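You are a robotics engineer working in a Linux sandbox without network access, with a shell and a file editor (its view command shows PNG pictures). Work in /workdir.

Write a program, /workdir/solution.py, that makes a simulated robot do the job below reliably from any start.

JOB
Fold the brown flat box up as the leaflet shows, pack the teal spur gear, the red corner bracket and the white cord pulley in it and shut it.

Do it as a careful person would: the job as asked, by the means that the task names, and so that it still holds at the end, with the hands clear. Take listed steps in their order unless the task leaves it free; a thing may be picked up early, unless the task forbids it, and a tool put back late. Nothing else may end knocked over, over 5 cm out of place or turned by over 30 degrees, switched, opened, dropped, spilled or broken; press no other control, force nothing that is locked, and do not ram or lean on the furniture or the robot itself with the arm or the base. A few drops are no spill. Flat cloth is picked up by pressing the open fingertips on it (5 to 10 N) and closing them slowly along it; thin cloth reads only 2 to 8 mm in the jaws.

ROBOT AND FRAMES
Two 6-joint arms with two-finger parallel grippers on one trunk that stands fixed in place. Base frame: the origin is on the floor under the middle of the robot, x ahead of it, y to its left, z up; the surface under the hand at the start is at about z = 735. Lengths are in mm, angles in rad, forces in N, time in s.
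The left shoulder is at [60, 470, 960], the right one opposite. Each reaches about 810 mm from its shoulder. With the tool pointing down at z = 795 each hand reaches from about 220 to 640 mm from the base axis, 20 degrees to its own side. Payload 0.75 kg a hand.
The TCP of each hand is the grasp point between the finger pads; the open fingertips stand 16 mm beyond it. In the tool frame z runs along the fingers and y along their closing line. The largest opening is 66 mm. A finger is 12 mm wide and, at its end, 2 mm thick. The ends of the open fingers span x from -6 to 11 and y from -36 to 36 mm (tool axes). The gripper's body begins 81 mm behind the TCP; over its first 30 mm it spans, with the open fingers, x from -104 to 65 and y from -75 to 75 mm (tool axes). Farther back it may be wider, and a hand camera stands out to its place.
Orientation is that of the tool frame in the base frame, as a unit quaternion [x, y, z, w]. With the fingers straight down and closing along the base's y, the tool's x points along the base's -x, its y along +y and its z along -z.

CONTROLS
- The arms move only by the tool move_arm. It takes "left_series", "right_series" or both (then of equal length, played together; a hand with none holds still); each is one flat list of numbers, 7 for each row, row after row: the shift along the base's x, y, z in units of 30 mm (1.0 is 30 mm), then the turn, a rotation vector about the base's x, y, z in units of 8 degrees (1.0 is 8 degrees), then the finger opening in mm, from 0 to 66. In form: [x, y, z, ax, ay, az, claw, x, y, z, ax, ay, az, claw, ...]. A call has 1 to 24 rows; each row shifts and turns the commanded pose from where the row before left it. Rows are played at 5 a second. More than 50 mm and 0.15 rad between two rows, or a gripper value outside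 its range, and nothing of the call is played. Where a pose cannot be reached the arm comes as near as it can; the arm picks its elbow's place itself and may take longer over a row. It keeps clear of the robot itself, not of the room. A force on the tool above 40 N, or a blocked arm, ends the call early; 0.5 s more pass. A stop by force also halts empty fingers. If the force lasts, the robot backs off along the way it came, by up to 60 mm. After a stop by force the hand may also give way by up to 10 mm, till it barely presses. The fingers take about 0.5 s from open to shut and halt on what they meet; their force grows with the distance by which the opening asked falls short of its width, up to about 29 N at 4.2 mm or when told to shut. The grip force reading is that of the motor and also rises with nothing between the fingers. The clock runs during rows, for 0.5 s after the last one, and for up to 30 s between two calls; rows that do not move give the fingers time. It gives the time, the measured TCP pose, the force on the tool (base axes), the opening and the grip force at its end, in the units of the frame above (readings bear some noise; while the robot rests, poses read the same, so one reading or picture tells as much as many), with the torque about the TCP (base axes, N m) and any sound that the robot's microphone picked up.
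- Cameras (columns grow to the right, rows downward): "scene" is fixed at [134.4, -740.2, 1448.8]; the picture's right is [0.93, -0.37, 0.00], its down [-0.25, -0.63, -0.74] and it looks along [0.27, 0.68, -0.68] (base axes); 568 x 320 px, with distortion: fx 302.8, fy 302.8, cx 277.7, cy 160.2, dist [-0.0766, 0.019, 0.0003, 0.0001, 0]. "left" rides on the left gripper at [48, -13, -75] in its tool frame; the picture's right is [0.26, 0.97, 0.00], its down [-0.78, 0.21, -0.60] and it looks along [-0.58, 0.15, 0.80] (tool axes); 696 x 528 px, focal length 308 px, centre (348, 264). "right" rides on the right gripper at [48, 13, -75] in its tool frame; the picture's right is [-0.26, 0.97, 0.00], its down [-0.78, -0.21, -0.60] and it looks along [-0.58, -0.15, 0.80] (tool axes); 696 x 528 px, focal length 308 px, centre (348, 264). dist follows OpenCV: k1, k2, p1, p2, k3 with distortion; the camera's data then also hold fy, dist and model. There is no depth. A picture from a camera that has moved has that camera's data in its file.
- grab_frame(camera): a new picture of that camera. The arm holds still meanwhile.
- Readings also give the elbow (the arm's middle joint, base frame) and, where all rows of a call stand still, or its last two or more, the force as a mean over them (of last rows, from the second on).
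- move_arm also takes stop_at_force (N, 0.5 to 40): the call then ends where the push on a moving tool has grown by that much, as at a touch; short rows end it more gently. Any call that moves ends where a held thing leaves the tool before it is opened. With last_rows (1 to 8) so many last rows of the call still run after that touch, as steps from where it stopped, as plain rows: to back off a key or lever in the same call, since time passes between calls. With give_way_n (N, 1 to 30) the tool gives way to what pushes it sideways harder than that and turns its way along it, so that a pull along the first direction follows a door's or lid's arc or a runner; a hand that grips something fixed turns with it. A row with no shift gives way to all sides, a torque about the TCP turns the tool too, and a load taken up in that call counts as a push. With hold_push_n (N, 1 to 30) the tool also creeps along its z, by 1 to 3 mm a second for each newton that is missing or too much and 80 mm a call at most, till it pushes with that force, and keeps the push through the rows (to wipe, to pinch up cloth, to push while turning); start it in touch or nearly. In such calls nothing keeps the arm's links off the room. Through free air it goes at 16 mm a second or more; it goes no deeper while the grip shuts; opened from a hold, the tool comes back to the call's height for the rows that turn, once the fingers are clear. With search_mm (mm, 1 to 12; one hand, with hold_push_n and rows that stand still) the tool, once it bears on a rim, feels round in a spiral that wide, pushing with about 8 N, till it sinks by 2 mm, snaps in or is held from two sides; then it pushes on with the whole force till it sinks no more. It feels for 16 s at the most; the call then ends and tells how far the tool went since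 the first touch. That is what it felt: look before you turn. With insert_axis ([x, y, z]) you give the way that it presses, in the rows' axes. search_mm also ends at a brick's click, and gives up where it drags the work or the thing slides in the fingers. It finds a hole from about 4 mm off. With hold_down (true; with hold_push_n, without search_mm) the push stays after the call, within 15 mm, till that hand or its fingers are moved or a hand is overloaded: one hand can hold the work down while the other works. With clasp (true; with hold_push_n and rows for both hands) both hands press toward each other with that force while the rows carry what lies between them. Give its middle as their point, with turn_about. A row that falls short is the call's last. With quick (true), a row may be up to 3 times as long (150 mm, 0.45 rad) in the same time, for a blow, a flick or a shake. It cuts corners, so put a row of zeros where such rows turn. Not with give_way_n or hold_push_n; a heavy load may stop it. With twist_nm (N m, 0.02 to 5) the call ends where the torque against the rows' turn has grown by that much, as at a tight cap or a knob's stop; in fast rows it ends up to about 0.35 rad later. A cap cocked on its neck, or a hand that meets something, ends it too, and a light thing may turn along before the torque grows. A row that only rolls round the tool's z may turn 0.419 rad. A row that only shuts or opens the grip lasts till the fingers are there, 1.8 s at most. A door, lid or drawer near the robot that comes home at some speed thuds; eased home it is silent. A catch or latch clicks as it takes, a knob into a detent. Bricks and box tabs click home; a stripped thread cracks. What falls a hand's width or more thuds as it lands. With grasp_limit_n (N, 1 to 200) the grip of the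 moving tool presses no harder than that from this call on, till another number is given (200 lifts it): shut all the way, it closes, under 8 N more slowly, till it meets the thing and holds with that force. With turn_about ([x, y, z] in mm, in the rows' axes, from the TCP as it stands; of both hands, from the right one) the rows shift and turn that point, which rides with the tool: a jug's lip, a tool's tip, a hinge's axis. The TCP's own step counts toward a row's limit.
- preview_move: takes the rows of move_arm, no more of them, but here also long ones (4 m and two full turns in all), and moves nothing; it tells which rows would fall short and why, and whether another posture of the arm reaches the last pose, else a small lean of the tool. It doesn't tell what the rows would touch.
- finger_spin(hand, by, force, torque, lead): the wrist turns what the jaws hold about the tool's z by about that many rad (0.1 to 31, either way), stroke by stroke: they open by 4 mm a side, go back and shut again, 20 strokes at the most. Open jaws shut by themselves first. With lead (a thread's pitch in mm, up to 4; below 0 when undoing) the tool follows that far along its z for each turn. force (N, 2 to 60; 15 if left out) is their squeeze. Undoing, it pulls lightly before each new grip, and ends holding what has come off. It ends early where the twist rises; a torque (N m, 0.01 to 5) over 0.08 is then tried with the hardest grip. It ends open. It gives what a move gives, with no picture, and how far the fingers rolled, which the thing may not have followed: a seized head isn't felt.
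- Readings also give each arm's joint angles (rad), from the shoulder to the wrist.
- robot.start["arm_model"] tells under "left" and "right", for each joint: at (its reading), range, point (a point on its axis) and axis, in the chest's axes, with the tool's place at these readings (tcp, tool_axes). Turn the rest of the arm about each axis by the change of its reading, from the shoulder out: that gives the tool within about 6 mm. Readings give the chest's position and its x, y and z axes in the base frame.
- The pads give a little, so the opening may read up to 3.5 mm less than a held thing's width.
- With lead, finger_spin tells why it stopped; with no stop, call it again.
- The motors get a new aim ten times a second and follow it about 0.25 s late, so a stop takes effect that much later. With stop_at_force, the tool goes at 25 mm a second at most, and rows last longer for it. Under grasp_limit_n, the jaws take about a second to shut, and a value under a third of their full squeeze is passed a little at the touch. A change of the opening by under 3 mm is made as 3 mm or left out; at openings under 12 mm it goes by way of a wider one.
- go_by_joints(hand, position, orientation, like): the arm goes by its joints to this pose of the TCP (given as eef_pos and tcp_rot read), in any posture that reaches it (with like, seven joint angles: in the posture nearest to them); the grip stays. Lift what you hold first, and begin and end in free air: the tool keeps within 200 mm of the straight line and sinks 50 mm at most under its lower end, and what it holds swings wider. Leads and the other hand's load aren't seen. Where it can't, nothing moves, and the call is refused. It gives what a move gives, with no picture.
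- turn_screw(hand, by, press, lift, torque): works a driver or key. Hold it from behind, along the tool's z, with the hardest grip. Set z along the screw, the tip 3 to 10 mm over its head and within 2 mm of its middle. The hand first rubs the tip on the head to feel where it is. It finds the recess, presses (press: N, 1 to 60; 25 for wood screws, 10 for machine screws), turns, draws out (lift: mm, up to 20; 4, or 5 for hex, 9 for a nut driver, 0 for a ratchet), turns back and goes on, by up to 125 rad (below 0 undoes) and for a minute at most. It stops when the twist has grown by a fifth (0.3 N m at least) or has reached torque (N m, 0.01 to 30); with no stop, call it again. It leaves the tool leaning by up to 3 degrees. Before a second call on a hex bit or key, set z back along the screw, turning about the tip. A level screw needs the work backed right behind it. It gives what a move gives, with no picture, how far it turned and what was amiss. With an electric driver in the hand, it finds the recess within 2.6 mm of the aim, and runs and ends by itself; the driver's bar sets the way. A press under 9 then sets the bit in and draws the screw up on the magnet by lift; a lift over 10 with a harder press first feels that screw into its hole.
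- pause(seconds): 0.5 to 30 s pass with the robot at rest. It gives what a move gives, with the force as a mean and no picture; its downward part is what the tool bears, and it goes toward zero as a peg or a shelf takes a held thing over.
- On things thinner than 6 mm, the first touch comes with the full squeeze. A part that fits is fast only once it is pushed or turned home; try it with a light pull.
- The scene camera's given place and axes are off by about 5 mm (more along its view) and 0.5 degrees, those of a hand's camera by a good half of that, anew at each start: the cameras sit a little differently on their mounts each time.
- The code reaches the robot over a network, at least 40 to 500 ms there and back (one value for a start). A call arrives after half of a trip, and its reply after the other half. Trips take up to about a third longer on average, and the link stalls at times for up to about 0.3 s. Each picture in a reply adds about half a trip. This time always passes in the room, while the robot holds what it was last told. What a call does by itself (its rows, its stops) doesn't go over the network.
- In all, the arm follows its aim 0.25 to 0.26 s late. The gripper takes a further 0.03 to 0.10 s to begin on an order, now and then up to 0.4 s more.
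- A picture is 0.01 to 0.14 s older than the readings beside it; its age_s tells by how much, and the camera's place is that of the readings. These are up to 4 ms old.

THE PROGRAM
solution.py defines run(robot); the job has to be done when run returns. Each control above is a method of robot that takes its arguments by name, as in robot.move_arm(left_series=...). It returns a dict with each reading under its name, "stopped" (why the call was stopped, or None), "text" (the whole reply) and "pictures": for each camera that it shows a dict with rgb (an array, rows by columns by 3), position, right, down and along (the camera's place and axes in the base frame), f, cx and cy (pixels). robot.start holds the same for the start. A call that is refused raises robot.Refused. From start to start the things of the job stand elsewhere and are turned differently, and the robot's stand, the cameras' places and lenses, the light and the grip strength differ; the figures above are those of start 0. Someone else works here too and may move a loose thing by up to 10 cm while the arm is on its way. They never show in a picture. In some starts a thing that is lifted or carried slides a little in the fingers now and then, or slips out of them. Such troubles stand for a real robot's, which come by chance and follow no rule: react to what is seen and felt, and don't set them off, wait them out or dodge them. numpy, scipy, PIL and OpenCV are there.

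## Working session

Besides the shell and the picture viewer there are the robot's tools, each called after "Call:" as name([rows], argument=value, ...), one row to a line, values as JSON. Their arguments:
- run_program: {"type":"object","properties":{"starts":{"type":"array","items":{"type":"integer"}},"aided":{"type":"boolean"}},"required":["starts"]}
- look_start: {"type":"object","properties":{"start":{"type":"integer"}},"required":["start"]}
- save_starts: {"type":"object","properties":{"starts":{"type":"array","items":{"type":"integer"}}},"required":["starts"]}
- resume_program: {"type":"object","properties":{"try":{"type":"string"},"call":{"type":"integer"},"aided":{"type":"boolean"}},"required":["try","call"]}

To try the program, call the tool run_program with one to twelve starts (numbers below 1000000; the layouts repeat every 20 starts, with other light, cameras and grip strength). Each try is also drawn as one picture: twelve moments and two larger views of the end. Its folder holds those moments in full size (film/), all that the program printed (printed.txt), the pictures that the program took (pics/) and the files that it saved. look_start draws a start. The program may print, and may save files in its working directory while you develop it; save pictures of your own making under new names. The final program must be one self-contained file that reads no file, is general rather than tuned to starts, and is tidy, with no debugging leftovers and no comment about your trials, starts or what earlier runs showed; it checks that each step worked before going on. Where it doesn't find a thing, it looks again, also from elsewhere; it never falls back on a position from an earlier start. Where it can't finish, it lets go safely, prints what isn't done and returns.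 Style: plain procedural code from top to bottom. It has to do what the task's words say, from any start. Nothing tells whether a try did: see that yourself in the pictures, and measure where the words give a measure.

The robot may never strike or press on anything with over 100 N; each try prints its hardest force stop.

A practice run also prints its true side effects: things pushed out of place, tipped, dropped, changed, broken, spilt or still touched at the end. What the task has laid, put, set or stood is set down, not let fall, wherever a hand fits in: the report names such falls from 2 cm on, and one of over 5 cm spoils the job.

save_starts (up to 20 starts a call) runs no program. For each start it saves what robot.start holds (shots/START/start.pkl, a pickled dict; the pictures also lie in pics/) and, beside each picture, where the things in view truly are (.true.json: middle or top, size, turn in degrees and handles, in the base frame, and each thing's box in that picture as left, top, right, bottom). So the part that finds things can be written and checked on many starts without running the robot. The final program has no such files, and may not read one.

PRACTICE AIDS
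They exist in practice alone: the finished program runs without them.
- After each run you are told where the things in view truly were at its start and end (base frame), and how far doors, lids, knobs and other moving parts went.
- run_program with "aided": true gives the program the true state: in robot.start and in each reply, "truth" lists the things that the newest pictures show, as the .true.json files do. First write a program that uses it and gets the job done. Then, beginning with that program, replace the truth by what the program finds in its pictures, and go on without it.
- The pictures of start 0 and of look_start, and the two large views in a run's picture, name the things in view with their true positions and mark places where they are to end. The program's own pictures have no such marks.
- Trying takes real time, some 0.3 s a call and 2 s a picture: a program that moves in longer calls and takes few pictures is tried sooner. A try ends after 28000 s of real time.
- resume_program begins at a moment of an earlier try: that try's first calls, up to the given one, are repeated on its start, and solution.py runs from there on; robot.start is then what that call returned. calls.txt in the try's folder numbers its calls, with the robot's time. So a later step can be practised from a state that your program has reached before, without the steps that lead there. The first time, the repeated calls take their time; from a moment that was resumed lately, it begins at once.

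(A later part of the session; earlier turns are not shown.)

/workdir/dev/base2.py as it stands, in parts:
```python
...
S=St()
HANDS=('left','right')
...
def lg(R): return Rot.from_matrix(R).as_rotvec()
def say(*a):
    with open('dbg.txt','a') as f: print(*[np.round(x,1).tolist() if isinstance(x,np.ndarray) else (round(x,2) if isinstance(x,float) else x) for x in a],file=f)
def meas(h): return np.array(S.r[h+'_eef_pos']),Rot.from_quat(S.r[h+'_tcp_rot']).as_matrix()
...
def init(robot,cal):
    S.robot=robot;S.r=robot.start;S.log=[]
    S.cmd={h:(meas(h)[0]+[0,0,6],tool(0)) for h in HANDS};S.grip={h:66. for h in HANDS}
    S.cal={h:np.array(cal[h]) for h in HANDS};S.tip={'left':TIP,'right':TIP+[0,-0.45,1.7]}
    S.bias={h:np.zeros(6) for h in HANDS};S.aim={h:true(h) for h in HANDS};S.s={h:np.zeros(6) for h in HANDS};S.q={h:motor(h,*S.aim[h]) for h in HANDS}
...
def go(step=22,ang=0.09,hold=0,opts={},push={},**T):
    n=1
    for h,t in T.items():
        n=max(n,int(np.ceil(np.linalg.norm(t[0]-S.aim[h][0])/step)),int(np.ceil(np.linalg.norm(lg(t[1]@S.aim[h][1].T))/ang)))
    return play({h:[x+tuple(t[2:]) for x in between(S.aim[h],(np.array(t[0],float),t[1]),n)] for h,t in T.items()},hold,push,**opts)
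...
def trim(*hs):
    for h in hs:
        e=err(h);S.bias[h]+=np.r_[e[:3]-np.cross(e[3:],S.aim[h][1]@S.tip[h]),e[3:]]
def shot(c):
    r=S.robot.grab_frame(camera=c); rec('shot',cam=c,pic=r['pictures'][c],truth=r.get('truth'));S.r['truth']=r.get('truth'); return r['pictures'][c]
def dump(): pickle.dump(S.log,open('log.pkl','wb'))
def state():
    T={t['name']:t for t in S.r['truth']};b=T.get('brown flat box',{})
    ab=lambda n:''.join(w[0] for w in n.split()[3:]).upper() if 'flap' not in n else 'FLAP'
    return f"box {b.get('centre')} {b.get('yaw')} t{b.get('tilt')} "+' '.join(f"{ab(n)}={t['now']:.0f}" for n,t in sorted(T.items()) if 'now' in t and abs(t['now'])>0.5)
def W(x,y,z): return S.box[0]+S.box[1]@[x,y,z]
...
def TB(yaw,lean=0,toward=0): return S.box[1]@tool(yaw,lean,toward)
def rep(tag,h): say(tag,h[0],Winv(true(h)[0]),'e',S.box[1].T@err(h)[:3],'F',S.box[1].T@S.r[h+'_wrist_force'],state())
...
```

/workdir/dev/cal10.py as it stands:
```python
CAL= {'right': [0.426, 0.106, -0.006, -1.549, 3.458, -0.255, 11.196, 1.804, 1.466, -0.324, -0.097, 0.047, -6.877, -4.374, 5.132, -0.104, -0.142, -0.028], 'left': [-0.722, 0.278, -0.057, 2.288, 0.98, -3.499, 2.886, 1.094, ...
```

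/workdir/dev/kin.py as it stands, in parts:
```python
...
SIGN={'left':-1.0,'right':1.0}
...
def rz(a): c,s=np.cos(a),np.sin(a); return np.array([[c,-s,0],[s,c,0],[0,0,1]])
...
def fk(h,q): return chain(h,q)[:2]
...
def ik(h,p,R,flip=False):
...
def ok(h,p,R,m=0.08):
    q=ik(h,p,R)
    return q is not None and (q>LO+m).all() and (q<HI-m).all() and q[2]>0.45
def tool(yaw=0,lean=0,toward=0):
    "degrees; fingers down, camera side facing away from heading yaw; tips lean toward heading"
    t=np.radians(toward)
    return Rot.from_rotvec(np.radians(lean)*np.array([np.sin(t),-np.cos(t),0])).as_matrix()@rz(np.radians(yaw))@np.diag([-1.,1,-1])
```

```bash
cd /workdir; ls; ls dev runs; cat dev/kin.py dev/base2.py dev/cal10.py dev/e3.py
```

```text
dev
pics
runs
shots
solution.py
start0
tmp
dev:
base0.py
base1.py
base2.py
cal10.py
calib_off.py
e1.py
e2.py
e3.py
flatfit.py
kin.py
ortho.py
sheet.py

runs:
002_start7
003_start0
004_start10
005_start10
006_start10
007_start10
import numpy as np
from scipy.spatial.transform import Rotation as Rot
SIGN={'left':-1.0,'right':1.0}
SHOULDER={'left':np.array([60.,470,960]),'right':np.array([60.,-470,960])}
LO=np.array([-3.054,-1.815,0.035,-3.054,-1.832,-3.054]);HI=np.array([3.054,1.221,3.106,3.054,2.199,3.054])
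def rx(a): c,s=np.cos(a),np.sin(a); return np.array([[1,0,0],[0,c,-s],[0,s,c]])
def ry(a): c,s=np.cos(a),np.sin(a); return np.array([[c,0,s],[0,1,0],[-s,0,c]])
def rz(a): c,s=np.cos(a),np.sin(a); return np.array([[c,-s,0],[s,c,0],[0,0,1]])
def chain(h,q):
    s=SIGN[h]; p0=SHOULDER[h]
    R0=rz(s*q[0]);R1=R0@ry(q[1]);pe=p0+R1@[59.55,0,300];R2=R1@ry(q[2]);pw=pe+R2@[0,0,300]
    R3=R2@rz(s*q[3]);R4=R3@ry(q[4]);R5=R4@rz(s*q[5]);pt=pw+R5@[0,0,199.8]
    pts=np.array([p0,p0,pe,pw,pw,pw]);ax=np.array([[0,0,s],R0[:,1],R1[:,1],s*R2[:,2],R3[:,1],s*R4[:,2]])
    return pt,R5,pts,ax
def fk(h,q): return chain(h,q)[:2]
def jac(h,q):
    pt,R,pts,ax=chain(h,q); return np.vstack([np.cross(ax,pt-pts).T,ax.T])
def ik(h,p,R,flip=False):
    s=SIGN[h]; w=p-199.8*R[:,2]-SHOULDER[h]
    r=np.hypot(w[0],w[1]);d=np.hypot(r,w[2]);L=np.hypot(59.55,300);b=np.arctan2(59.55,300)
    c=(d*d-L*L-300**2)/(2*L*300)
    if abs(c)>1: return None
    e=np.arccos(c);q1=np.arctan2(r,w[2])-np.arctan2(300*np.sin(e),L+300*np.cos(e))-b;q2=e+b
    a=np.arctan2(w[1],w[0]);M=(rz(a)@ry(q1+q2)).T@R
    k=-1 if flip else 1
    q4=k*np.arccos(np.clip(M[2,2],-1,1));q3=np.arctan2(k*M[1,2],k*M[0,2]);q5=np.arctan2(k*M[2,1],-k*M[2,0])
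    return np.array([s*a,q1,q2,s*q3,q4,s*q5])
def ok(h,p,R,m=0.08):
    q=ik(h,p,R)
    return q is not None and (q>LO+m).all() and (q<HI-m).all() and q[2]>0.45
def tool(yaw=0,lean=0,toward=0):
    "degrees; fingers down, camera side facing away from heading yaw; tips lean toward heading"
    t=np.radians(toward)
    return Rot.from_rotvec(np.radians(lean)*np.array([np.sin(t),-np.cos(t),0])).as_matrix()@rz(np.radians(yaw))@np.diag([-1.,1,-1])
import pickle,time
class St: pass
S=St()
HANDS=('left','right')
PLAY=np.array([3.2,13.5,10,2.5,2.2,4.5])/1000
KP=np.array([43,265,227,10,37,10.])*1000
TIP=np.array([3.4,0,15.3])
def rv(v): return Rot.from_rotvec(v).as_matrix()
def lg(R): return Rot.from_matrix(R).as_rotvec()
def say(*a):
    with open('dbg.txt','a') as f: print(*[np.round(x,1).tolist() if isinstance(x,np.ndarray) else (round(x,2) if isinstance(x,float) else x) for x in a],file=f)
def meas(h): return np.array(S.r[h+'_eef_pos']),Rot.from_quat(S.r[h+'_tcp_rot']).as_matrix()
def true(h):
    "pose of the tip point"
    c=S.cal[h];p,R=fk(h,ik(h,*meas(h))+np.radians(c[:6]));Rb=rv(np.radians(c[9:12]))
    return SHOULDER[h]+Rb@(p-SHOULDER[h])+c[6:9]+Rb@R@S.tip[h],Rb@R
def motor(h,p,R):
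    c=S.cal[h];Rb=rv(np.radians(c[9:12]));p=p-R@S.tip[h]
    q=ik(h,SHOULDER[h]+Rb.T@(p-c[6:9]-SHOULDER[h]),Rb.T@R)
    if q is None: raise RuntimeError(f'unreachable {h} {p}')
    q=q-np.radians(c[:6])
    if (q<LO).any() or (q>HI).any() or q[2]<0.4: say('LIMIT',h,q)
    return q
def init(robot,cal):
    S.robot=robot;S.r=robot.start;S.log=[]
    S.cmd={h:(meas(h)[0]+[0,0,6],tool(0)) for h in HANDS};S.grip={h:66. for h in HANDS}
    S.cal={h:np.array(cal[h]) for h in HANDS};S.tip={'left':TIP,'right':TIP+[0,-0.45,1.7]}
    S.bias={h:np.zeros(6) for h in HANDS};S.aim={h:true(h) for h in HANDS};S.s={h:np.zeros(6) for h in HANDS};S.q={h:motor(h,*S.aim[h]) for h in HANDS}
def rec(kind,**k):
    S.log.append(dict(kind=kind,cmd=dict(S.cmd),aim=dict(S.aim),true={h:true(h) for h in HANDS},r={a:b for a,b in S.r.items() if a not in('pictures','arm_model')},**k))
def between(a,b,n):
    w=lg(b[1]@a[1].T);return [(a[0]+(b[0]-a[0])*t,rv(w*t)@a[1]) for t in np.arange(1,n+1)/n]
def play(paths,hold=0,push={},**opts):
    rows={}
    for h,path in paths.items():
        rows[h]=[]
        for t in path+[path[-1]]*hold:
            if len(t)>2 and t[2] is not None: S.grip[h]=t[2]
            q=motor(h,t[0],t[1]);S.s[h]=np.clip(S.s[h]+(q-S.q[h])/0.002,-1,1);S.q[h]=q
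            F=t[3] if len(t)>3 else push.get(h,np.zeros(3))
            qc=q+PLAY*S.s[h]+jac(h,q)[:3].T@F/KP
            p,R=fk(h,qc);p=p+S.bias[h][:3];R=rv(S.bias[h][3:])@R
            rows[h].append(list((p-S.cmd[h][0])/30)+list(lg(R@S.cmd[h][1].T)/np.radians(8))+[S.grip[h]]);S.cmd[h]=(p,R)
        S.aim[h]=tuple(path[-1][:2]);n=len(rows[h])
    for i in range(0,n,24):
        S.r=S.robot.move_arm(**{h+'_series':[float(x) for r in rows[h][i:i+24] for x in r] for h in rows},**opts)
        extra=[l for l in S.r['text'].split('\n') if not l.startswith(('left_','right_','chest','time_s','right joints','left joints'))]
        if extra or S.r['stopped']: say('  !',S.r['stopped'],extra)
        if S.r['stopped']:
            for h in rows:
                p,R=meas(h);S.cmd[h]=(p+S.bias[h][:3],rv(S.bias[h][3:])@R);S.aim[h]=true(h)
            break
    rec('go')
    return S.r['stopped']
def go(step=22,ang=0.09,hold=0,opts={},push={},**T):
    n=1
    for h,t in T.items():
        n=max(n,int(np.ceil(np.linalg.norm(t[0]-S.aim[h][0])/step)),int(np.ceil(np.linalg.norm(lg(t[1]@S.aim[h][1].T))/ang)))
    return play({h:[x+tuple(t[2:]) for x in between(S.aim[h],(np.array(t[0],float),t[1]),n)] for h,t in T.items()},hold,push,**opts)
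def err(h):
    p,R=true(h);return np.r_[S.aim[h][0]-p,lg(S.aim[h][1]@R.T)]
def trim(*hs):
    for h in hs:
        e=err(h);S.bias[h]+=np.r_[e[:3]-np.cross(e[3:],S.aim[h][1]@S.tip[h]),e[3:]]
def shot(c):
    r=S.robot.grab_frame(camera=c); rec('shot',cam=c,pic=r['pictures'][c],truth=r.get('truth'));S.r['truth']=r.get('truth'); return r['pictures'][c]
def dump(): pickle.dump(S.log,open('log.pkl','wb'))
def state():
    T={t['name']:t for t in S.r['truth']};b=T.get('brown flat box',{})
    ab=lambda n:''.join(w[0] for w in n.split()[3:]).upper() if 'flap' not in n else 'FLAP'
    return f"box {b.get('centre')} {b.get('yaw')} t{b.get('tilt')} "+' '.join(f"{ab(n)}={t['now']:.0f}" for n,t in sorted(T.items()) if 'now' in t and abs(t['now'])>0.5)
def W(x,y,z): return S.box[0]+S.box[1]@[x,y,z]
def Winv(p): return S.box[1].T@(p-S.box[0])
def TB(yaw,lean=0,toward=0): return S.box[1]@tool(yaw,lean,toward)
def rep(tag,h): say(tag,h[0],Winv(true(h)[0]),'e',S.box[1].T@err(h)[:3],'F',S.box[1].T@S.r[h+'_wrist_force'],state())
def frame(z,x):
    z=np.array(z,float);z/=np.linalg.norm(z);x=np.array(x,float);x-=z*(x@z);x/=np.linalg.norm(x);return np.array([x,np.cross(z,x),z]).T
CAL= {'right': [0.426, 0.106, -0.006, -1.549, 3.458, -0.255, 11.196, 1.804, 1.466, -0.324, -0.097, 0.047, -6.877, -4.374, 5.132, -0.104, -0.142, -0.028], 'left': [-0.722, 0.278, -0.057, 2.288, 0.98, -3.499, 2.886, 1.094, -0.401, -0.074, -0.252, 0.08, 2.699, -1.186, -2.367, 0.196, 0.001, 0.092]}
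def run(robot):
  init(robot,CAL);S.box=(np.array([340,-31,735.]),rz(np.radians(12)))
  try:
    Rr=TB(60,15,60);Rl=S.box[1]@frame([-0.35,-0.7,-1],[-1,0,0]);B=S.box[1]
    go(left=(W(120,120,120),Rl,0),right=(W(0,-115,100),Rr,0));trim(*HANDS)
    go(step=8,left=(W(175,40,15),Rl),right=(W(0,-115,15),Rr));rep('above','left');rep('above','right');trim(*HANDS)
    go(step=3,right=(W(0,-115,4.3),Rr));rep('touch','right')
    for f in (3,6,10): go(right=(W(0,-115,4.3),Rr,0,np.array([0,0,-f])));rep(f,'right')
    for x,z in ((168,8),(162,3),(158,3),(154,3),(150,3)):
        go(step=3,left=(W(x,40,z),Rl));rep((x,z),'left');trim('left')
    shot('scene')
    for x in (147,144,142):
        go(step=2,left=(W(x,40,3),Rl));rep(x,'left')
    for f in (1,2,3):
        go(left=(W(142,40,3),Rl,0,B@[-f,0,0]));rep(f,'left')
    shot('left')
    for x,z,f in ((142,6,3),(141,10,3),(139,15,3),(136,20,2),(128,23,1),(116,25,0),(106,28,0),(96,30,0),(120,30,0),(140,30,0),(96,30,0),(86,32,0),(120,32,0),(76,34,0),(120,34,0),(66,34,0),(120,34,0)):
        go(step=3,left=(W(x,40,z),Rl,0,B@[-f,0,0]));rep((x,z),'left')
        if z==15: shot('left');shot('right')
    shot('right')
    for t in (2,5,20):
        S.r=robot.pause(seconds=t);say(state())
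  finally: dump()
```

View /workdir/start0/pics/000_scene.png

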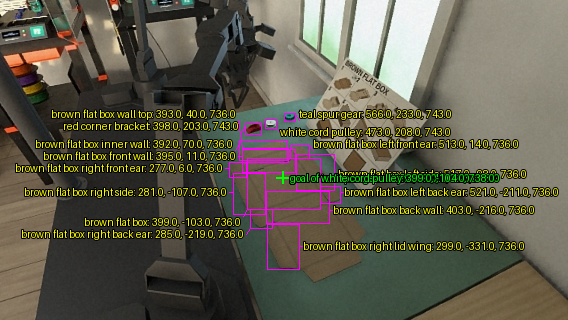

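```bash
cd /workdir
cat >> dev/base2.py <<'E'
def use(h,pt):
    "control this point of the tool from now on"
    p,R=S.aim[h];pt=np.array(pt,float)+([0,-0.45,1.7] if h=='right' else 0);S.aim[h]=(p+R@(pt-S.tip[h]),R);S.tip[h]=pt
def framey(z,y):
    z=np.array(z,float);z/=np.linalg.norm(z);y=np.array(y,float);y-=z*(y@z);y/=np.linalg.norm(y);return np.array([np.cross(y,z),y,z]).T
E
cat > dev/e4.py <<'E'
def run(robot):
  init(robot,CAL);S.box=(np.array([340,-31,735.]),rz(np.radians(12)))
  try:
    B=S.box[1];Rr=TB(60,15,60);Rl=B@framey([-0.25,-0.6,-1],[-1,0,0]);say(Rl*100)
    g=40
    use('left',(-1.9,-g/2,15.3))
    go(left=(W(150,120,120),Rl,g),right=(W(0,-115,100),Rr,0));trim(*HANDS)
    go(step=8,left=(W(165,40,15),Rl),right=(W(0,-115,15),Rr));rep('above','left');rep('above','right');trim(*HANDS)
    go(step=3,right=(W(0,-115,4.3),Rr));rep('touch','right')
    for f in (5,10): go(right=(W(0,-115,4.3),Rr,0,np.array([0,0,-f])));rep(f,'right')
    for x,z in ((160,8),(156,4),(153,2)):
        go(step=3,left=(W(x,40,z),Rl));rep((x,z),'left');trim('left')
    for x,z in ((150,0.7),(147,0.5),(144,0.5)):
        go(step=2,left=(W(x,40,z),Rl));rep((x,z),'left')
    for f in (1,2,3):
        go(left=(W(144,40,.5),Rl,g,B@[-f,0,0]));rep(f,'left')
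    shot('left');shot('scene')
    for x,z,f in ((144,4,3),(143,8,3),(142,13,3),(139,18,2),(133,21,2),(126,23,1),(116,25,1),(106,28,0),(96,30,0),(120,30,0),(140,30,0),(96,30,0),(86,32,0),(120,32,0),(76,34,0),(120,34,0),(66,34,0),(120,34,0)):
        go(step=3,left=(W(x,40,z),Rl,g if x>135 and z<25 else 66,B@[-f,0,0]));rep((x,z),'left')
        if z==13: shot('left');shot('right')
        if z==18: use('left',(-1.9,-33,15.3))
    shot('right')
    for t in (2,5,20):
        S.r=robot.pause(seconds=t);say(state())
  finally: dump()
E
cat dev/kin.py dev/base2.py dev/cal10.py dev/e4.py > solution.py
```

```text
(no output)
```

Call:
run_program(starts=[10], aided=true)

```text
start 10: the program ran to its end; ended at 92 s after 40 calls; force stops 0; side effects: order box back is still touched; picture: runs/008_start10/film.png
truly, at the start (base frame, mm): brown flat box middle [340.0, -31.0, 736.0], turned -168.0 degrees; teal spur gear middle [476.0, 249.0, 743.0], turned -40.0 degrees; brown flat box inside top [340.0, -33.0, 738.0], turned -168.0 degrees; red corner bracket middle [373.0, 292.0, 743.0], turned 169.0 degrees; white cord pulley middle [249.0, 208.0, 743.0], turned -43.0 degrees; brown flat box back wall middle [363.0, -142.0, 736.0], turned to -0.0 degrees (shut 90.0, open 0.0); brown flat box right side middle [224.0, -56.0, 736.0], turned to 0.0 degrees (shut 90.0, open 0.0); brown flat box left side middle [455.0, -7.0, 736.0], turned to 0.0 degrees (shut 90.0, open 0.0); brown flat box right back ear middle [248.0, -166.0, 736.0], turned to 0.0 degrees (shut 90.0, open 0.0); brown flat box left back ear middle [479.0, -117.0, 736.0], turned to 0.0 degrees (shut 90.0, open 0.0); brown flat box front wall middle [316.0, 79.0, 736.0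], turned to -0.0 degrees (shut 90.0, open 0.0); brown flat box lid middle [386.0, -248.0, 736.0], turned to 0.0 degrees (shut 90.0, open 0.0); brown flat box wall top middle [310.0, 109.0, 736.0], turned to -0.0 degrees (shut 90.0, open 0.0); brown flat box right front ear middle [201.0, 54.0, 736.0], turned to -0.0 degrees (shut 90.0, open 0.0); brown flat box left front ear middle [432.0, 103.0, 736.0], turned to -0.0 degrees (shut 90.0, open 0.0); brown flat box right lid wing middle [281.0, -274.0, 736.0], turned to 0.0 degrees (shut 90.0, open 0.0)
truly, at the end (base frame, mm): brown flat box middle [340.0, -31.0, 736.0], turned -168.0 degrees; teal spur gear middle [476.0, 249.0, 743.0], turned -40.0 degrees; brown flat box inside top [340.0, -33.0, 738.0], turned -168.0 degrees; red corner bracket middle [373.0, 292.0, 743.0], turned 169.0 degrees; white cord pulley middle [249.0, 208.0, 743.0], turned -43.0 degrees; brown flat box back wall middle [363.0, -142.0, 736.0], turned to -0.0 degrees (shut 90.0, open 0.0); brown flat box left side middle [455.0, -6.0, 736.0], turned to 0.0 degrees (shut 90.0, open 0.0); brown flat box left front ear middle [432.0, 104.0, 737.0], turned to -0.0 degrees (shut 90.0, open 0.0); brown flat box lid middle [386.0, -247.0, 737.0], turned to 0.1 degrees (shut 90.0, open 0.0); brown flat box right back ear middle [248.0, -166.0, 736.0], turned to 0.0 degrees (shut 90.0, open 0.0); brown flat box left back ear middle [479.0, -116.0, 737.0], turned to 0.0 degrees (shut 90.0, open 0.0); brown flat box front wall middle [316.0, 80.0, 737.0], turned to -0.0 degrees (shut 90.0, open 0.0); brown flat box wall top middle [310.0, 109.0, 736.0], turned to 0.0 degrees (shut 90.0, open 0.0); brown flat box right lid wing middle [281.0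, -273.0, 737.0], turned to 0.0 degrees (shut 90.0, open 0.0); brown flat box left lid wing middle [492.0, -228.0, 737.0], turned to 0.0 degrees (shut 90.0, open 0.0); brown flat box right side middle [224.0, -56.0, 736.0], turned to 0.0 degrees (shut 90.0, open 0.0)
truly, parts that move: brown flat box back wall turns from 90 (shut) to 0 (open) degrees: -0 at the start, -0 to -0 on the way, -0 at the end; brown flat box right side turns from 90 (shut) to 0 (open) degrees: 0 at the start, 0 to 0 on the way, 0 at the end; brown flat box left side turns from 90 (shut) to 0 (open) degrees: 0 at the start, 0 to 0 on the way, 0 at the end; brown flat box right back ear turns from 90 (shut) to 0 (open) degrees: 0 at the start, 0 to 0 on the way, 0 at the end; brown flat box left back ear turns from 90 (shut) to 0 (open) degrees: 0 at the start, 0 to 0 on the way, 0 at the end; brown flat box front wall turns from 90 (shut) to 0 (open) degrees: -0 at the start, -0 to -0 on the way, -0 at the end; brown flat box lid turns from 90 (shut) to 0 (open) degrees: 0 at the start, 0 to 0.1 on the way, 0.1 at the end; brown flat box wall top turns from 90 (shut) to 0 (open) degrees: -0 at the start, -0 to -0 on the way, 0 at the end
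```

```bash
cd /workdir; cat $(ls -d runs/* | tail -1)/dbg.txt
```

```text
[[17.8, -97.9, -10.0], [-83.9, -9.8, -53.6], [51.4, 18.0, -83.8]]
above l [165.6, 40.2, 12.6] e [-0.6, -0.2, 2.4] F [-8.3, 10.6, 3.4] box [340.0, -31.0, 736.0] -168.0 t0 
above r [-1.6, -116.8, 13.8] e [1.6, 1.8, 1.2] F [-0.3, 0.2, 3.1] box [340.0, -31.0, 736.0] -168.0 t0 
touch r [-2.2, -117.1, 4.5] e [2.2, 2.1, -0.2] F [-5.4, -2.6, 6.2] box [340.0, -31.0, 736.0] -168.0 t0 
5 r [-1.9, -116.6, 4.2] e [1.9, 1.6, 0.1] F [-3.3, -3.0, 12.0] box [340.0, -31.0, 736.0] -168.0 t0 
10 r [-2.0, -116.4, 4.0] e [2.0, 1.4, 0.3] F [-2.5, -0.9, 13.9] box [340.0, -31.0, 736.0] -168.0 t0 
(160, 8) l [158.8, 41.7, 5.0] e [1.2, -1.7, 3.0] F [4.3, -3.6, 0.8] box [340.0, -31.0, 736.0] -168.0 t0 
(156, 4) l [155.6, 40.6, 3.7] e [0.4, -0.6, 0.3] F [1.8, -1.6, 0.5] box [340.0, -31.0, 736.0] -168.0 t0 
(153, 2) l [152.9, 39.0, 2.0] e [0.1, 1.0, 0.0] F [6.0, -6.4, -3.0] box [340.0, -31.0, 736.0] -168.0 t0 
(150, 0.7) l [151.1, 40.0, 3.4] e [-1.1, 0.0, -2.7] F [10.1, -10.6, -6.0] box [340.0, -31.0, 736.0] -168.0 t0 
(147, 0.5) l [148.2, 39.7, 3.4] e [-1.2, 0.3, -2.9] F [10.2, -10.5, -6.5] box [340.0, -31.0, 736.0] -168.0 t0 
(144, 0.5) l [145.1, 40.4, 2.5] e [-1.1, -0.4, -2.0] F [9.9, -10.6, -6.2] box [340.0, -31.0, 736.0] -168.0 t0 
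1 l [143.2, 39.7, 3.7] e [0.8, 0.3, -3.2] F [7.7, -8.1, -5.6] box [340.0, -31.0, 736.0] -168.0 t0 
2 l [130.5, 33.4, 3.7] e [13.5, 6.6, -3.2] F [5.7, -6.4, -4.6] box [340.0, -31.0, 736.0] -168.0 t0 
3 l [125.4, 31.2, 3.9] e [18.6, 8.8, -3.4] F [8.7, -10.4, -4.8] box [340.0, -31.0, 736.0] -168.0 t0 
(144, 4) l [120.4, 30.1, 5.5] e [23.6, 9.9, -1.5] F [7.6, -9.0, -6.6] box [340.0, -31.0, 736.0] -168.0 t0 
(143, 8) l [120.0, 30.5, 9.5] e [23.0, 9.5, -1.5] F [4.7, -6.5, -5.9] box [340.0, -31.0, 736.0] -168.0 t0 
(142, 13) l [120.5, 29.9, 14.8] e [21.5, 10.1, -1.8] F [7.9, -9.3, -5.9] box [340.0, -31.0, 736.0] -168.0 t0 
(139, 18) l [120.9, 30.0, 20.5] e [18.1, 10.0, -2.5] F [8.3, -10.2, -6.4] box [340.0, -31.0, 736.0] -168.0 t0 
(133, 21) l [120.6, 32.5, 24.7] e [12.4, 7.5, -3.7] F [8.4, -9.9, -5.7] box [340.0, -31.0, 736.0] -168.0 t0 
(126, 23) l [120.7, 35.8, 27.6] e [5.3, 4.2, -4.6] F [8.3, -11.0, -5.7] box [340.0, -31.0, 736.0] -168.0 t0 
(116, 25) l [110.1, 35.9, 29.7] e [5.9, 4.1, -4.7] F [8.1, -10.3, -4.8] box [340.0, -31.0, 736.0] -168.0 t0 
(106, 28) l [107.2, 39.4, 33.7] e [-1.2, 0.6, -5.7] F [7.1, -9.2, -4.7] box [340.0, -31.0, 736.0] -168.0 t0 
(96, 30) l [98.5, 39.1, 35.6] e [-2.5, 0.9, -5.6] F [6.4, -9.2, -5.5] box [340.0, -31.0, 736.0] -168.0 t0 
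(120, 30) l [121.0, 39.7, 35.4] e [-1.0, 0.3, -5.4] F [-6.9, 9.1, 2.2] box [340.0, -31.0, 736.0] -168.0 t0 
(140, 30) l [140.0, 38.5, 36.9] e [0.0, 1.5, -6.9] F [-8.3, 10.5, 2.1] box [340.0, -31.0, 736.0] -168.0 t0 
(96, 30) l [98.2, 39.5, 35.2] e [-2.2, 0.5, -5.2] F [7.2, -9.6, -3.8] box [340.0, -31.0, 736.0] -168.0 t0 
(86, 32) l [88.0, 39.1, 37.7] e [-2.0, 0.9, -5.7] F [6.8, -9.2, -5.1] box [340.0, -31.0, 736.0] -168.0 t0 
(120, 32) l [120.6, 37.8, 38.9] e [-0.6, 2.2, -6.9] F [-7.6, 9.7, 2.5] box [340.0, -31.0, 736.0] -168.0 t0 
(76, 34) l [77.7, 38.9, 41.3] e [-1.7, 1.1, -7.3] F [6.5, -9.8, -5.5] box [340.0, -31.0, 736.0] -168.0 t0 
(120, 34) l [120.5, 37.6, 40.0] e [-0.5, 2.4, -6.0] F [-8.3, 10.1, 3.1] box [340.0, -31.0, 736.0] -168.0 t0 
(66, 34) l [67.2, 37.7, 41.8] e [-1.2, 2.3, -7.8] F [5.8, -9.5, -5.3] box [340.0, -31.0, 736.0] -168.0 t0 
(120, 34) l [120.2, 35.9, 40.7] e [-0.2, 4.1, -6.7] F [-7.6, 9.4, 2.3] box [340.0, -31.0, 736.0] -168.0 t0 
box [340.0, -31.0, 736.0] -168.0 t0 
box [340.0, -31.0, 736.0] -168.0 t0 
box [340.0, -31.0, 736.0] -168.0 t0 
```

```bash
cd /workdir; cat > dev/e5.py <<'E'
def raw(Q,n):
    rows={}
    for h,q in Q.items():
        rows[h]=[]
        for t in np.arange(1,n+1)/n:
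            p,R=fk(h,S.qc[h]+(q-S.qc[h])*t)
            rows[h]+=list((p-S.cmd[h][0])/30)+list(lg(R@S.cmd[h][1].T)/np.radians(8))+[30];S.cmd[h]=(p,R)
        S.qc[h]=q
    for i in range(0,n,24): S.r=S.robot.move_arm(**{h+'_series':[float(x) for x in rows[h][7*i:7*i+168]] for h in rows})
    S.log.append({h:(S.qc[h],ik(h,*meas(h)),S.r[h+'_joint angles'],S.r[h+'_wrist_force'],S.r[h+'_ft_torque'],S.r['stopped']) for h in HANDS})
def run(robot):
  init(robot,CAL);rng=np.random.default_rng(1)
  S.qc={h:ik(h,*S.cmd[h]) for h in HANDS}
  try:
    for k in range(14):
        Q={}
        for h in HANDS:
            while 1:
                p=np.array([rng.uniform(260,480),-SIGN[h]*rng.uniform(100,300),rng.uniform(870,930)]);R=tool(rng.uniform(-50,50),rng.uniform(0,35),SIGN[h]*45+rng.uniform(-70,70))
                if ok(h,p,R,.2) and ik(h,p,R)[4]>.5 and ik(h,p,R)[2]>.55 and (p-200*R[:,2])[1]*-SIGN[h]>140: break
            Q[h]=ik(h,p,R)
        n=int(max(max(np.linalg.norm(fk(h,Q[h])[0]-S.cmd[h][0])/22,np.abs(Q[h]-S.qc[h]).max()/0.06) for h in HANDS))+2
        d=np.array([1,1,-1,1,1,1])*0.04
        raw({h:Q[h]-d for h in HANDS},n)
        raw(Q,4);raw({h:Q[h]+d/8 for h in HANDS},1);raw({h:Q[h]+d for h in HANDS},1);raw(Q,4);raw({h:Q[h]-d/8 for h in HANDS},1);raw({h:Q[h]-d/8 for h in HANDS},3)
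  finally: dump()
E
cat dev/kin.py dev/base2.py dev/cal10.py dev/e5.py > solution.py
```

```text
(no output)
```

Call:
run_program(starts=[10,3], aided=true)

```text
start 10: the program ran to its end; ended at 151 s after 98 calls; force stops 0; side effects: none; picture: runs/009_start10/film.png
truly, at the start (base frame, mm): brown flat box middle [340.0, -31.0, 736.0], turned -168.0 degrees; teal spur gear middle [476.0, 249.0, 743.0], turned -40.0 degrees; brown flat box inside top [340.0, -33.0, 738.0], turned -168.0 degrees; red corner bracket middle [373.0, 292.0, 743.0], turned 169.0 degrees; white cord pulley middle [249.0, 208.0, 743.0], turned -43.0 degrees; brown flat box back wall middle [363.0, -142.0, 736.0], turned to -0.0 degrees (shut 90.0, open 0.0); brown flat box right side middle [224.0, -56.0, 736.0], turned to 0.0 degrees (shut 90.0, open 0.0); brown flat box left side middle [455.0, -7.0, 736.0], turned to 0.0 degrees (shut 90.0, open 0.0); brown flat box right back ear middle [248.0, -166.0, 736.0], turned to 0.0 degrees (shut 90.0, open 0.0); brown flat box left back ear middle [479.0, -117.0, 736.0], turned to 0.0 degrees (shut 90.0, open 0.0); brown flat box front wall middle [316.0, 79.0, 736.0], turned to -0.0 degrees (shut 90.0, open 0.0); brown flat box lid middle [386.0, -248.0, 736.0], turned to 0.0 degrees (shut 90.0, open 0.0); brown flat box wall top middle [310.0, 109.0, 736.0], turned to -0.0 degrees (shut 90.0, open 0.0); brown flat box right front ear middle [201.0, 54.0, 736.0], turned to -0.0 degrees (shut 90.0, open 0.0); brown flat box left front ear middle [432.0, 103.0, 736.0], turned to -0.0 degrees (shut 90.0, open 0.0); brown flat box right lid wing middle [281.0, -274.0, 736.0], turned to 0.0 degrees (shut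 90.0, open 0.0)
truly, at the end (base frame, mm): brown flat box middle [340.0, -31.0, 736.0], turned -168.0 degrees; teal spur gear middle [476.0, 249.0, 743.0], turned -40.0 degrees; brown flat box inside top [340.0, -33.0, 738.0], turned -168.0 degrees; red corner bracket middle [373.0, 292.0, 743.0], turned 169.0 degrees; white cord pulley middle [249.0, 208.0, 743.0], turned -43.0 degrees; brown flat box inner wall middle [304.0, 137.0, 736.0], turned to -0.0 degrees (shut 90.0, open 0.0); brown flat box lid middle [386.0, -248.0, 736.0], turned to 0.0 degrees (shut 90.0, open 0.0); brown flat box wall top middle [310.0, 109.0, 736.0], turned to -0.0 degrees (shut 90.0, open 0.0); brown flat box front wall middle [316.0, 79.0, 736.0], turned to -0.0 degrees (shut 90.0, open 0.0); brown flat box left lid wing middle [492.0, -229.0, 736.0], turned to 0.0 degrees (shut 90.0, open 0.0); brown flat box lid flap middle [407.0, -349.0, 736.0], turned to 0.0 degrees (shut 90.0, open 0.0); brown flat box back wall middle [363.0, -142.0, 736.0], turned to -0.0 degrees (shut 90.0, open 0.0); brown flat box right lid wing middle [281.0, -274.0, 736.0], turned to 0.0 degrees (shut 90.0, open 0.0); brown flat box left front ear middle [432.0, 103.0, 736.0], turned to -0.0 degrees (shut 90.0, open 0.0); brown flat box right front ear middle [201.0, 54.0, 736.0], turned to -0.0 degrees (shut 90.0, open 0.0); brown flat box left back ear middle [479.0, -117.0, 736.0], turned to 0.0 degrees (shut 90.0, open 0.0)
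truly, parts that move: brown flat box back wall turns from 90 (shut) to 0 (open) degrees: -0 at the start, -0 to -0 on the way, -0 at the end; brown flat box right side turns from 90 (shut) to 0 (open) degrees: 0 at the start, 0 to 0 on the way, 0 at the end; brown flat box left side turns from 90 (shut) to 0 (open) degrees: 0 at the start, 0 to 0 on the way, 0 at the end; brown flat box right back ear turns from 90 (shut) to 0 (open) degrees: 0 at the start, 0 to 0 on the way, 0 at the end; brown flat box left back ear turns from 90 (shut) to 0 (open) degrees: 0 at the start, 0 to 0 on the way, 0 at the end; brown flat box front wall turns from 90 (shut) to 0 (open) degrees: -0 at the start, -0 to -0 on the way, -0 at the end; brown flat box lid turns from 90 (shut) to 0 (open) degrees: 0 at the start, 0 to 0 on the way, 0 at the end; brown flat box wall top turns from 90 (shut) to 0 (open) degrees: -0 at the start, -0 to -0 on the way, -0 at the end

start 3: the program ran to its end; ended at 151 s after 98 calls; force stops 0; side effects: none; picture: runs/009_start3/film.png
truly, at the start (base frame, mm): brown flat box middle [394.0, -111.0, 736.0], turned -162.0 degrees; teal spur gear middle [310.0, 184.0, 743.0], turned 67.0 degrees; brown flat box inside top [395.0, -113.0, 738.0], turned -162.0 degrees; red corner bracket middle [501.0, 269.0, 743.0], turned -143.0 degrees; white cord pulley middle [514.0, 100.0, 743.0], turned -59.0 degrees; brown flat box right side middle [282.0, -148.0, 736.0], turned to 0.0 degrees (shut 90.0, open 0.0); brown flat box front wall middle [359.0, -4.0, 736.0], turned to -0.0 degrees (shut 90.0, open 0.0); brown flat box right front ear middle [247.0, -41.0, 736.0], turned to -0.0 degrees (shut 90.0, open 0.0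); brown flat box wall top middle [349.0, 25.0, 736.0], turned to -0.0 degrees (shut 90.0, open 0.0); brown flat box back wall middle [430.0, -219.0, 736.0], turned to -0.0 degrees (shut 90.0, open 0.0); brown flat box right back ear middle [317.0, -255.0, 736.0], turned to 0.0 degrees (shut 90.0, open 0.0); brown flat box inner wall middle [340.0, 53.0, 736.0], turned to -0.0 degrees (shut 90.0, open 0.0); brown flat box left side middle [507.0, -74.0, 736.0], turned to 0.0 degrees (shut 90.0, open 0.0); brown flat box left front ear middle [471.0, 33.0, 736.0], turned to -0.0 degrees (shut 90.0, open 0.0); brown flat box left back ear middle [542.0, -181.0, 736.0], turned to 0.0 degrees (shut 90.0, open 0.0); brown flat box lid middle [464.0, -321.0, 736.0], turned to 0.0 degrees (shut 90.0, open 0.0)
truly, at the end (base frame, mm): brown flat box middle [394.0, -111.0, 736.0], turned -162.0 degrees; teal spur gear middle [310.0, 184.0, 743.0], turned 67.0 degrees; brown flat box inside top [395.0, -113.0, 738.0], turned -162.0 degrees; red corner bracket middle [501.0, 269.0, 743.0], turned -143.0 degrees; white cord pulley middle [514.0, 100.0, 743.0], turned -59.0 degrees; brown flat box back wall middle [430.0, -219.0, 736.0], turned to -0.0 degrees (shut 90.0, open 0.0); brown flat box right back ear middle [317.0, -255.0, 736.0], turned to 0.0 degrees (shut 90.0, open 0.0); brown flat box lid middle [464.0, -321.0, 736.0], turned to 0.0 degrees (shut 90.0, open 0.0); brown flat box inner wall middle [340.0, 53.0, 736.0], turned to -0.0 degrees (shut 90.0, open 0.0); brown flat box right lid wing middle [362.0, -358.0, 736.0], turned to 0.0 degrees (shut 90.0, open 0.0); brown flat box wall top middle [349.0, 25.0, 736.0], turned to -0.0 degrees (shut 90.0, open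 0.0); brown flat box right side middle [282.0, -148.0, 736.0], turned to 0.0 degrees (shut 90.0, open 0.0); brown flat box left back ear middle [542.0, -181.0, 736.0], turned to 0.0 degrees (shut 90.0, open 0.0); brown flat box front wall middle [359.0, -4.0, 736.0], turned to -0.0 degrees (shut 90.0, open 0.0); brown flat box left lid wing middle [567.0, -291.0, 736.0], turned to 0.0 degrees (shut 90.0, open 0.0); brown flat box left side middle [507.0, -74.0, 736.0], turned to 0.0 degrees (shut 90.0, open 0.0)
truly, parts that move: brown flat box right side turns from 90 (shut) to 0 (open) degrees: 0 at the start, 0 to 0 on the way, 0 at the end; brown flat box front wall turns from 90 (shut) to 0 (open) degrees: -0 at the start, -0 to -0 on the way, -0 at the end; brown flat box right front ear turns from 90 (shut) to 0 (open) degrees: -0 at the start, -0 to -0 on the way, -0 at the end; brown flat box wall top turns from 90 (shut) to 0 (open) degrees: -0 at the start, -0 to -0 on the way, -0 at the end; brown flat box back wall turns from 90 (shut) to 0 (open) degrees: -0 at the start, -0 to -0 on the way, -0 at the end; brown flat box right back ear turns from 90 (shut) to 0 (open) degrees: 0 at the start, 0 to 0 on the way, 0 at the end; brown flat box inner wall turns from 90 (shut) to 0 (open) degrees: -0 at the start, -0 to -0 on the way, -0 at the end; brown flat box left side turns from 90 (shut) to 0 (open) degrees: 0 at the start, 0 to 0 on the way, 0 at the end
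```

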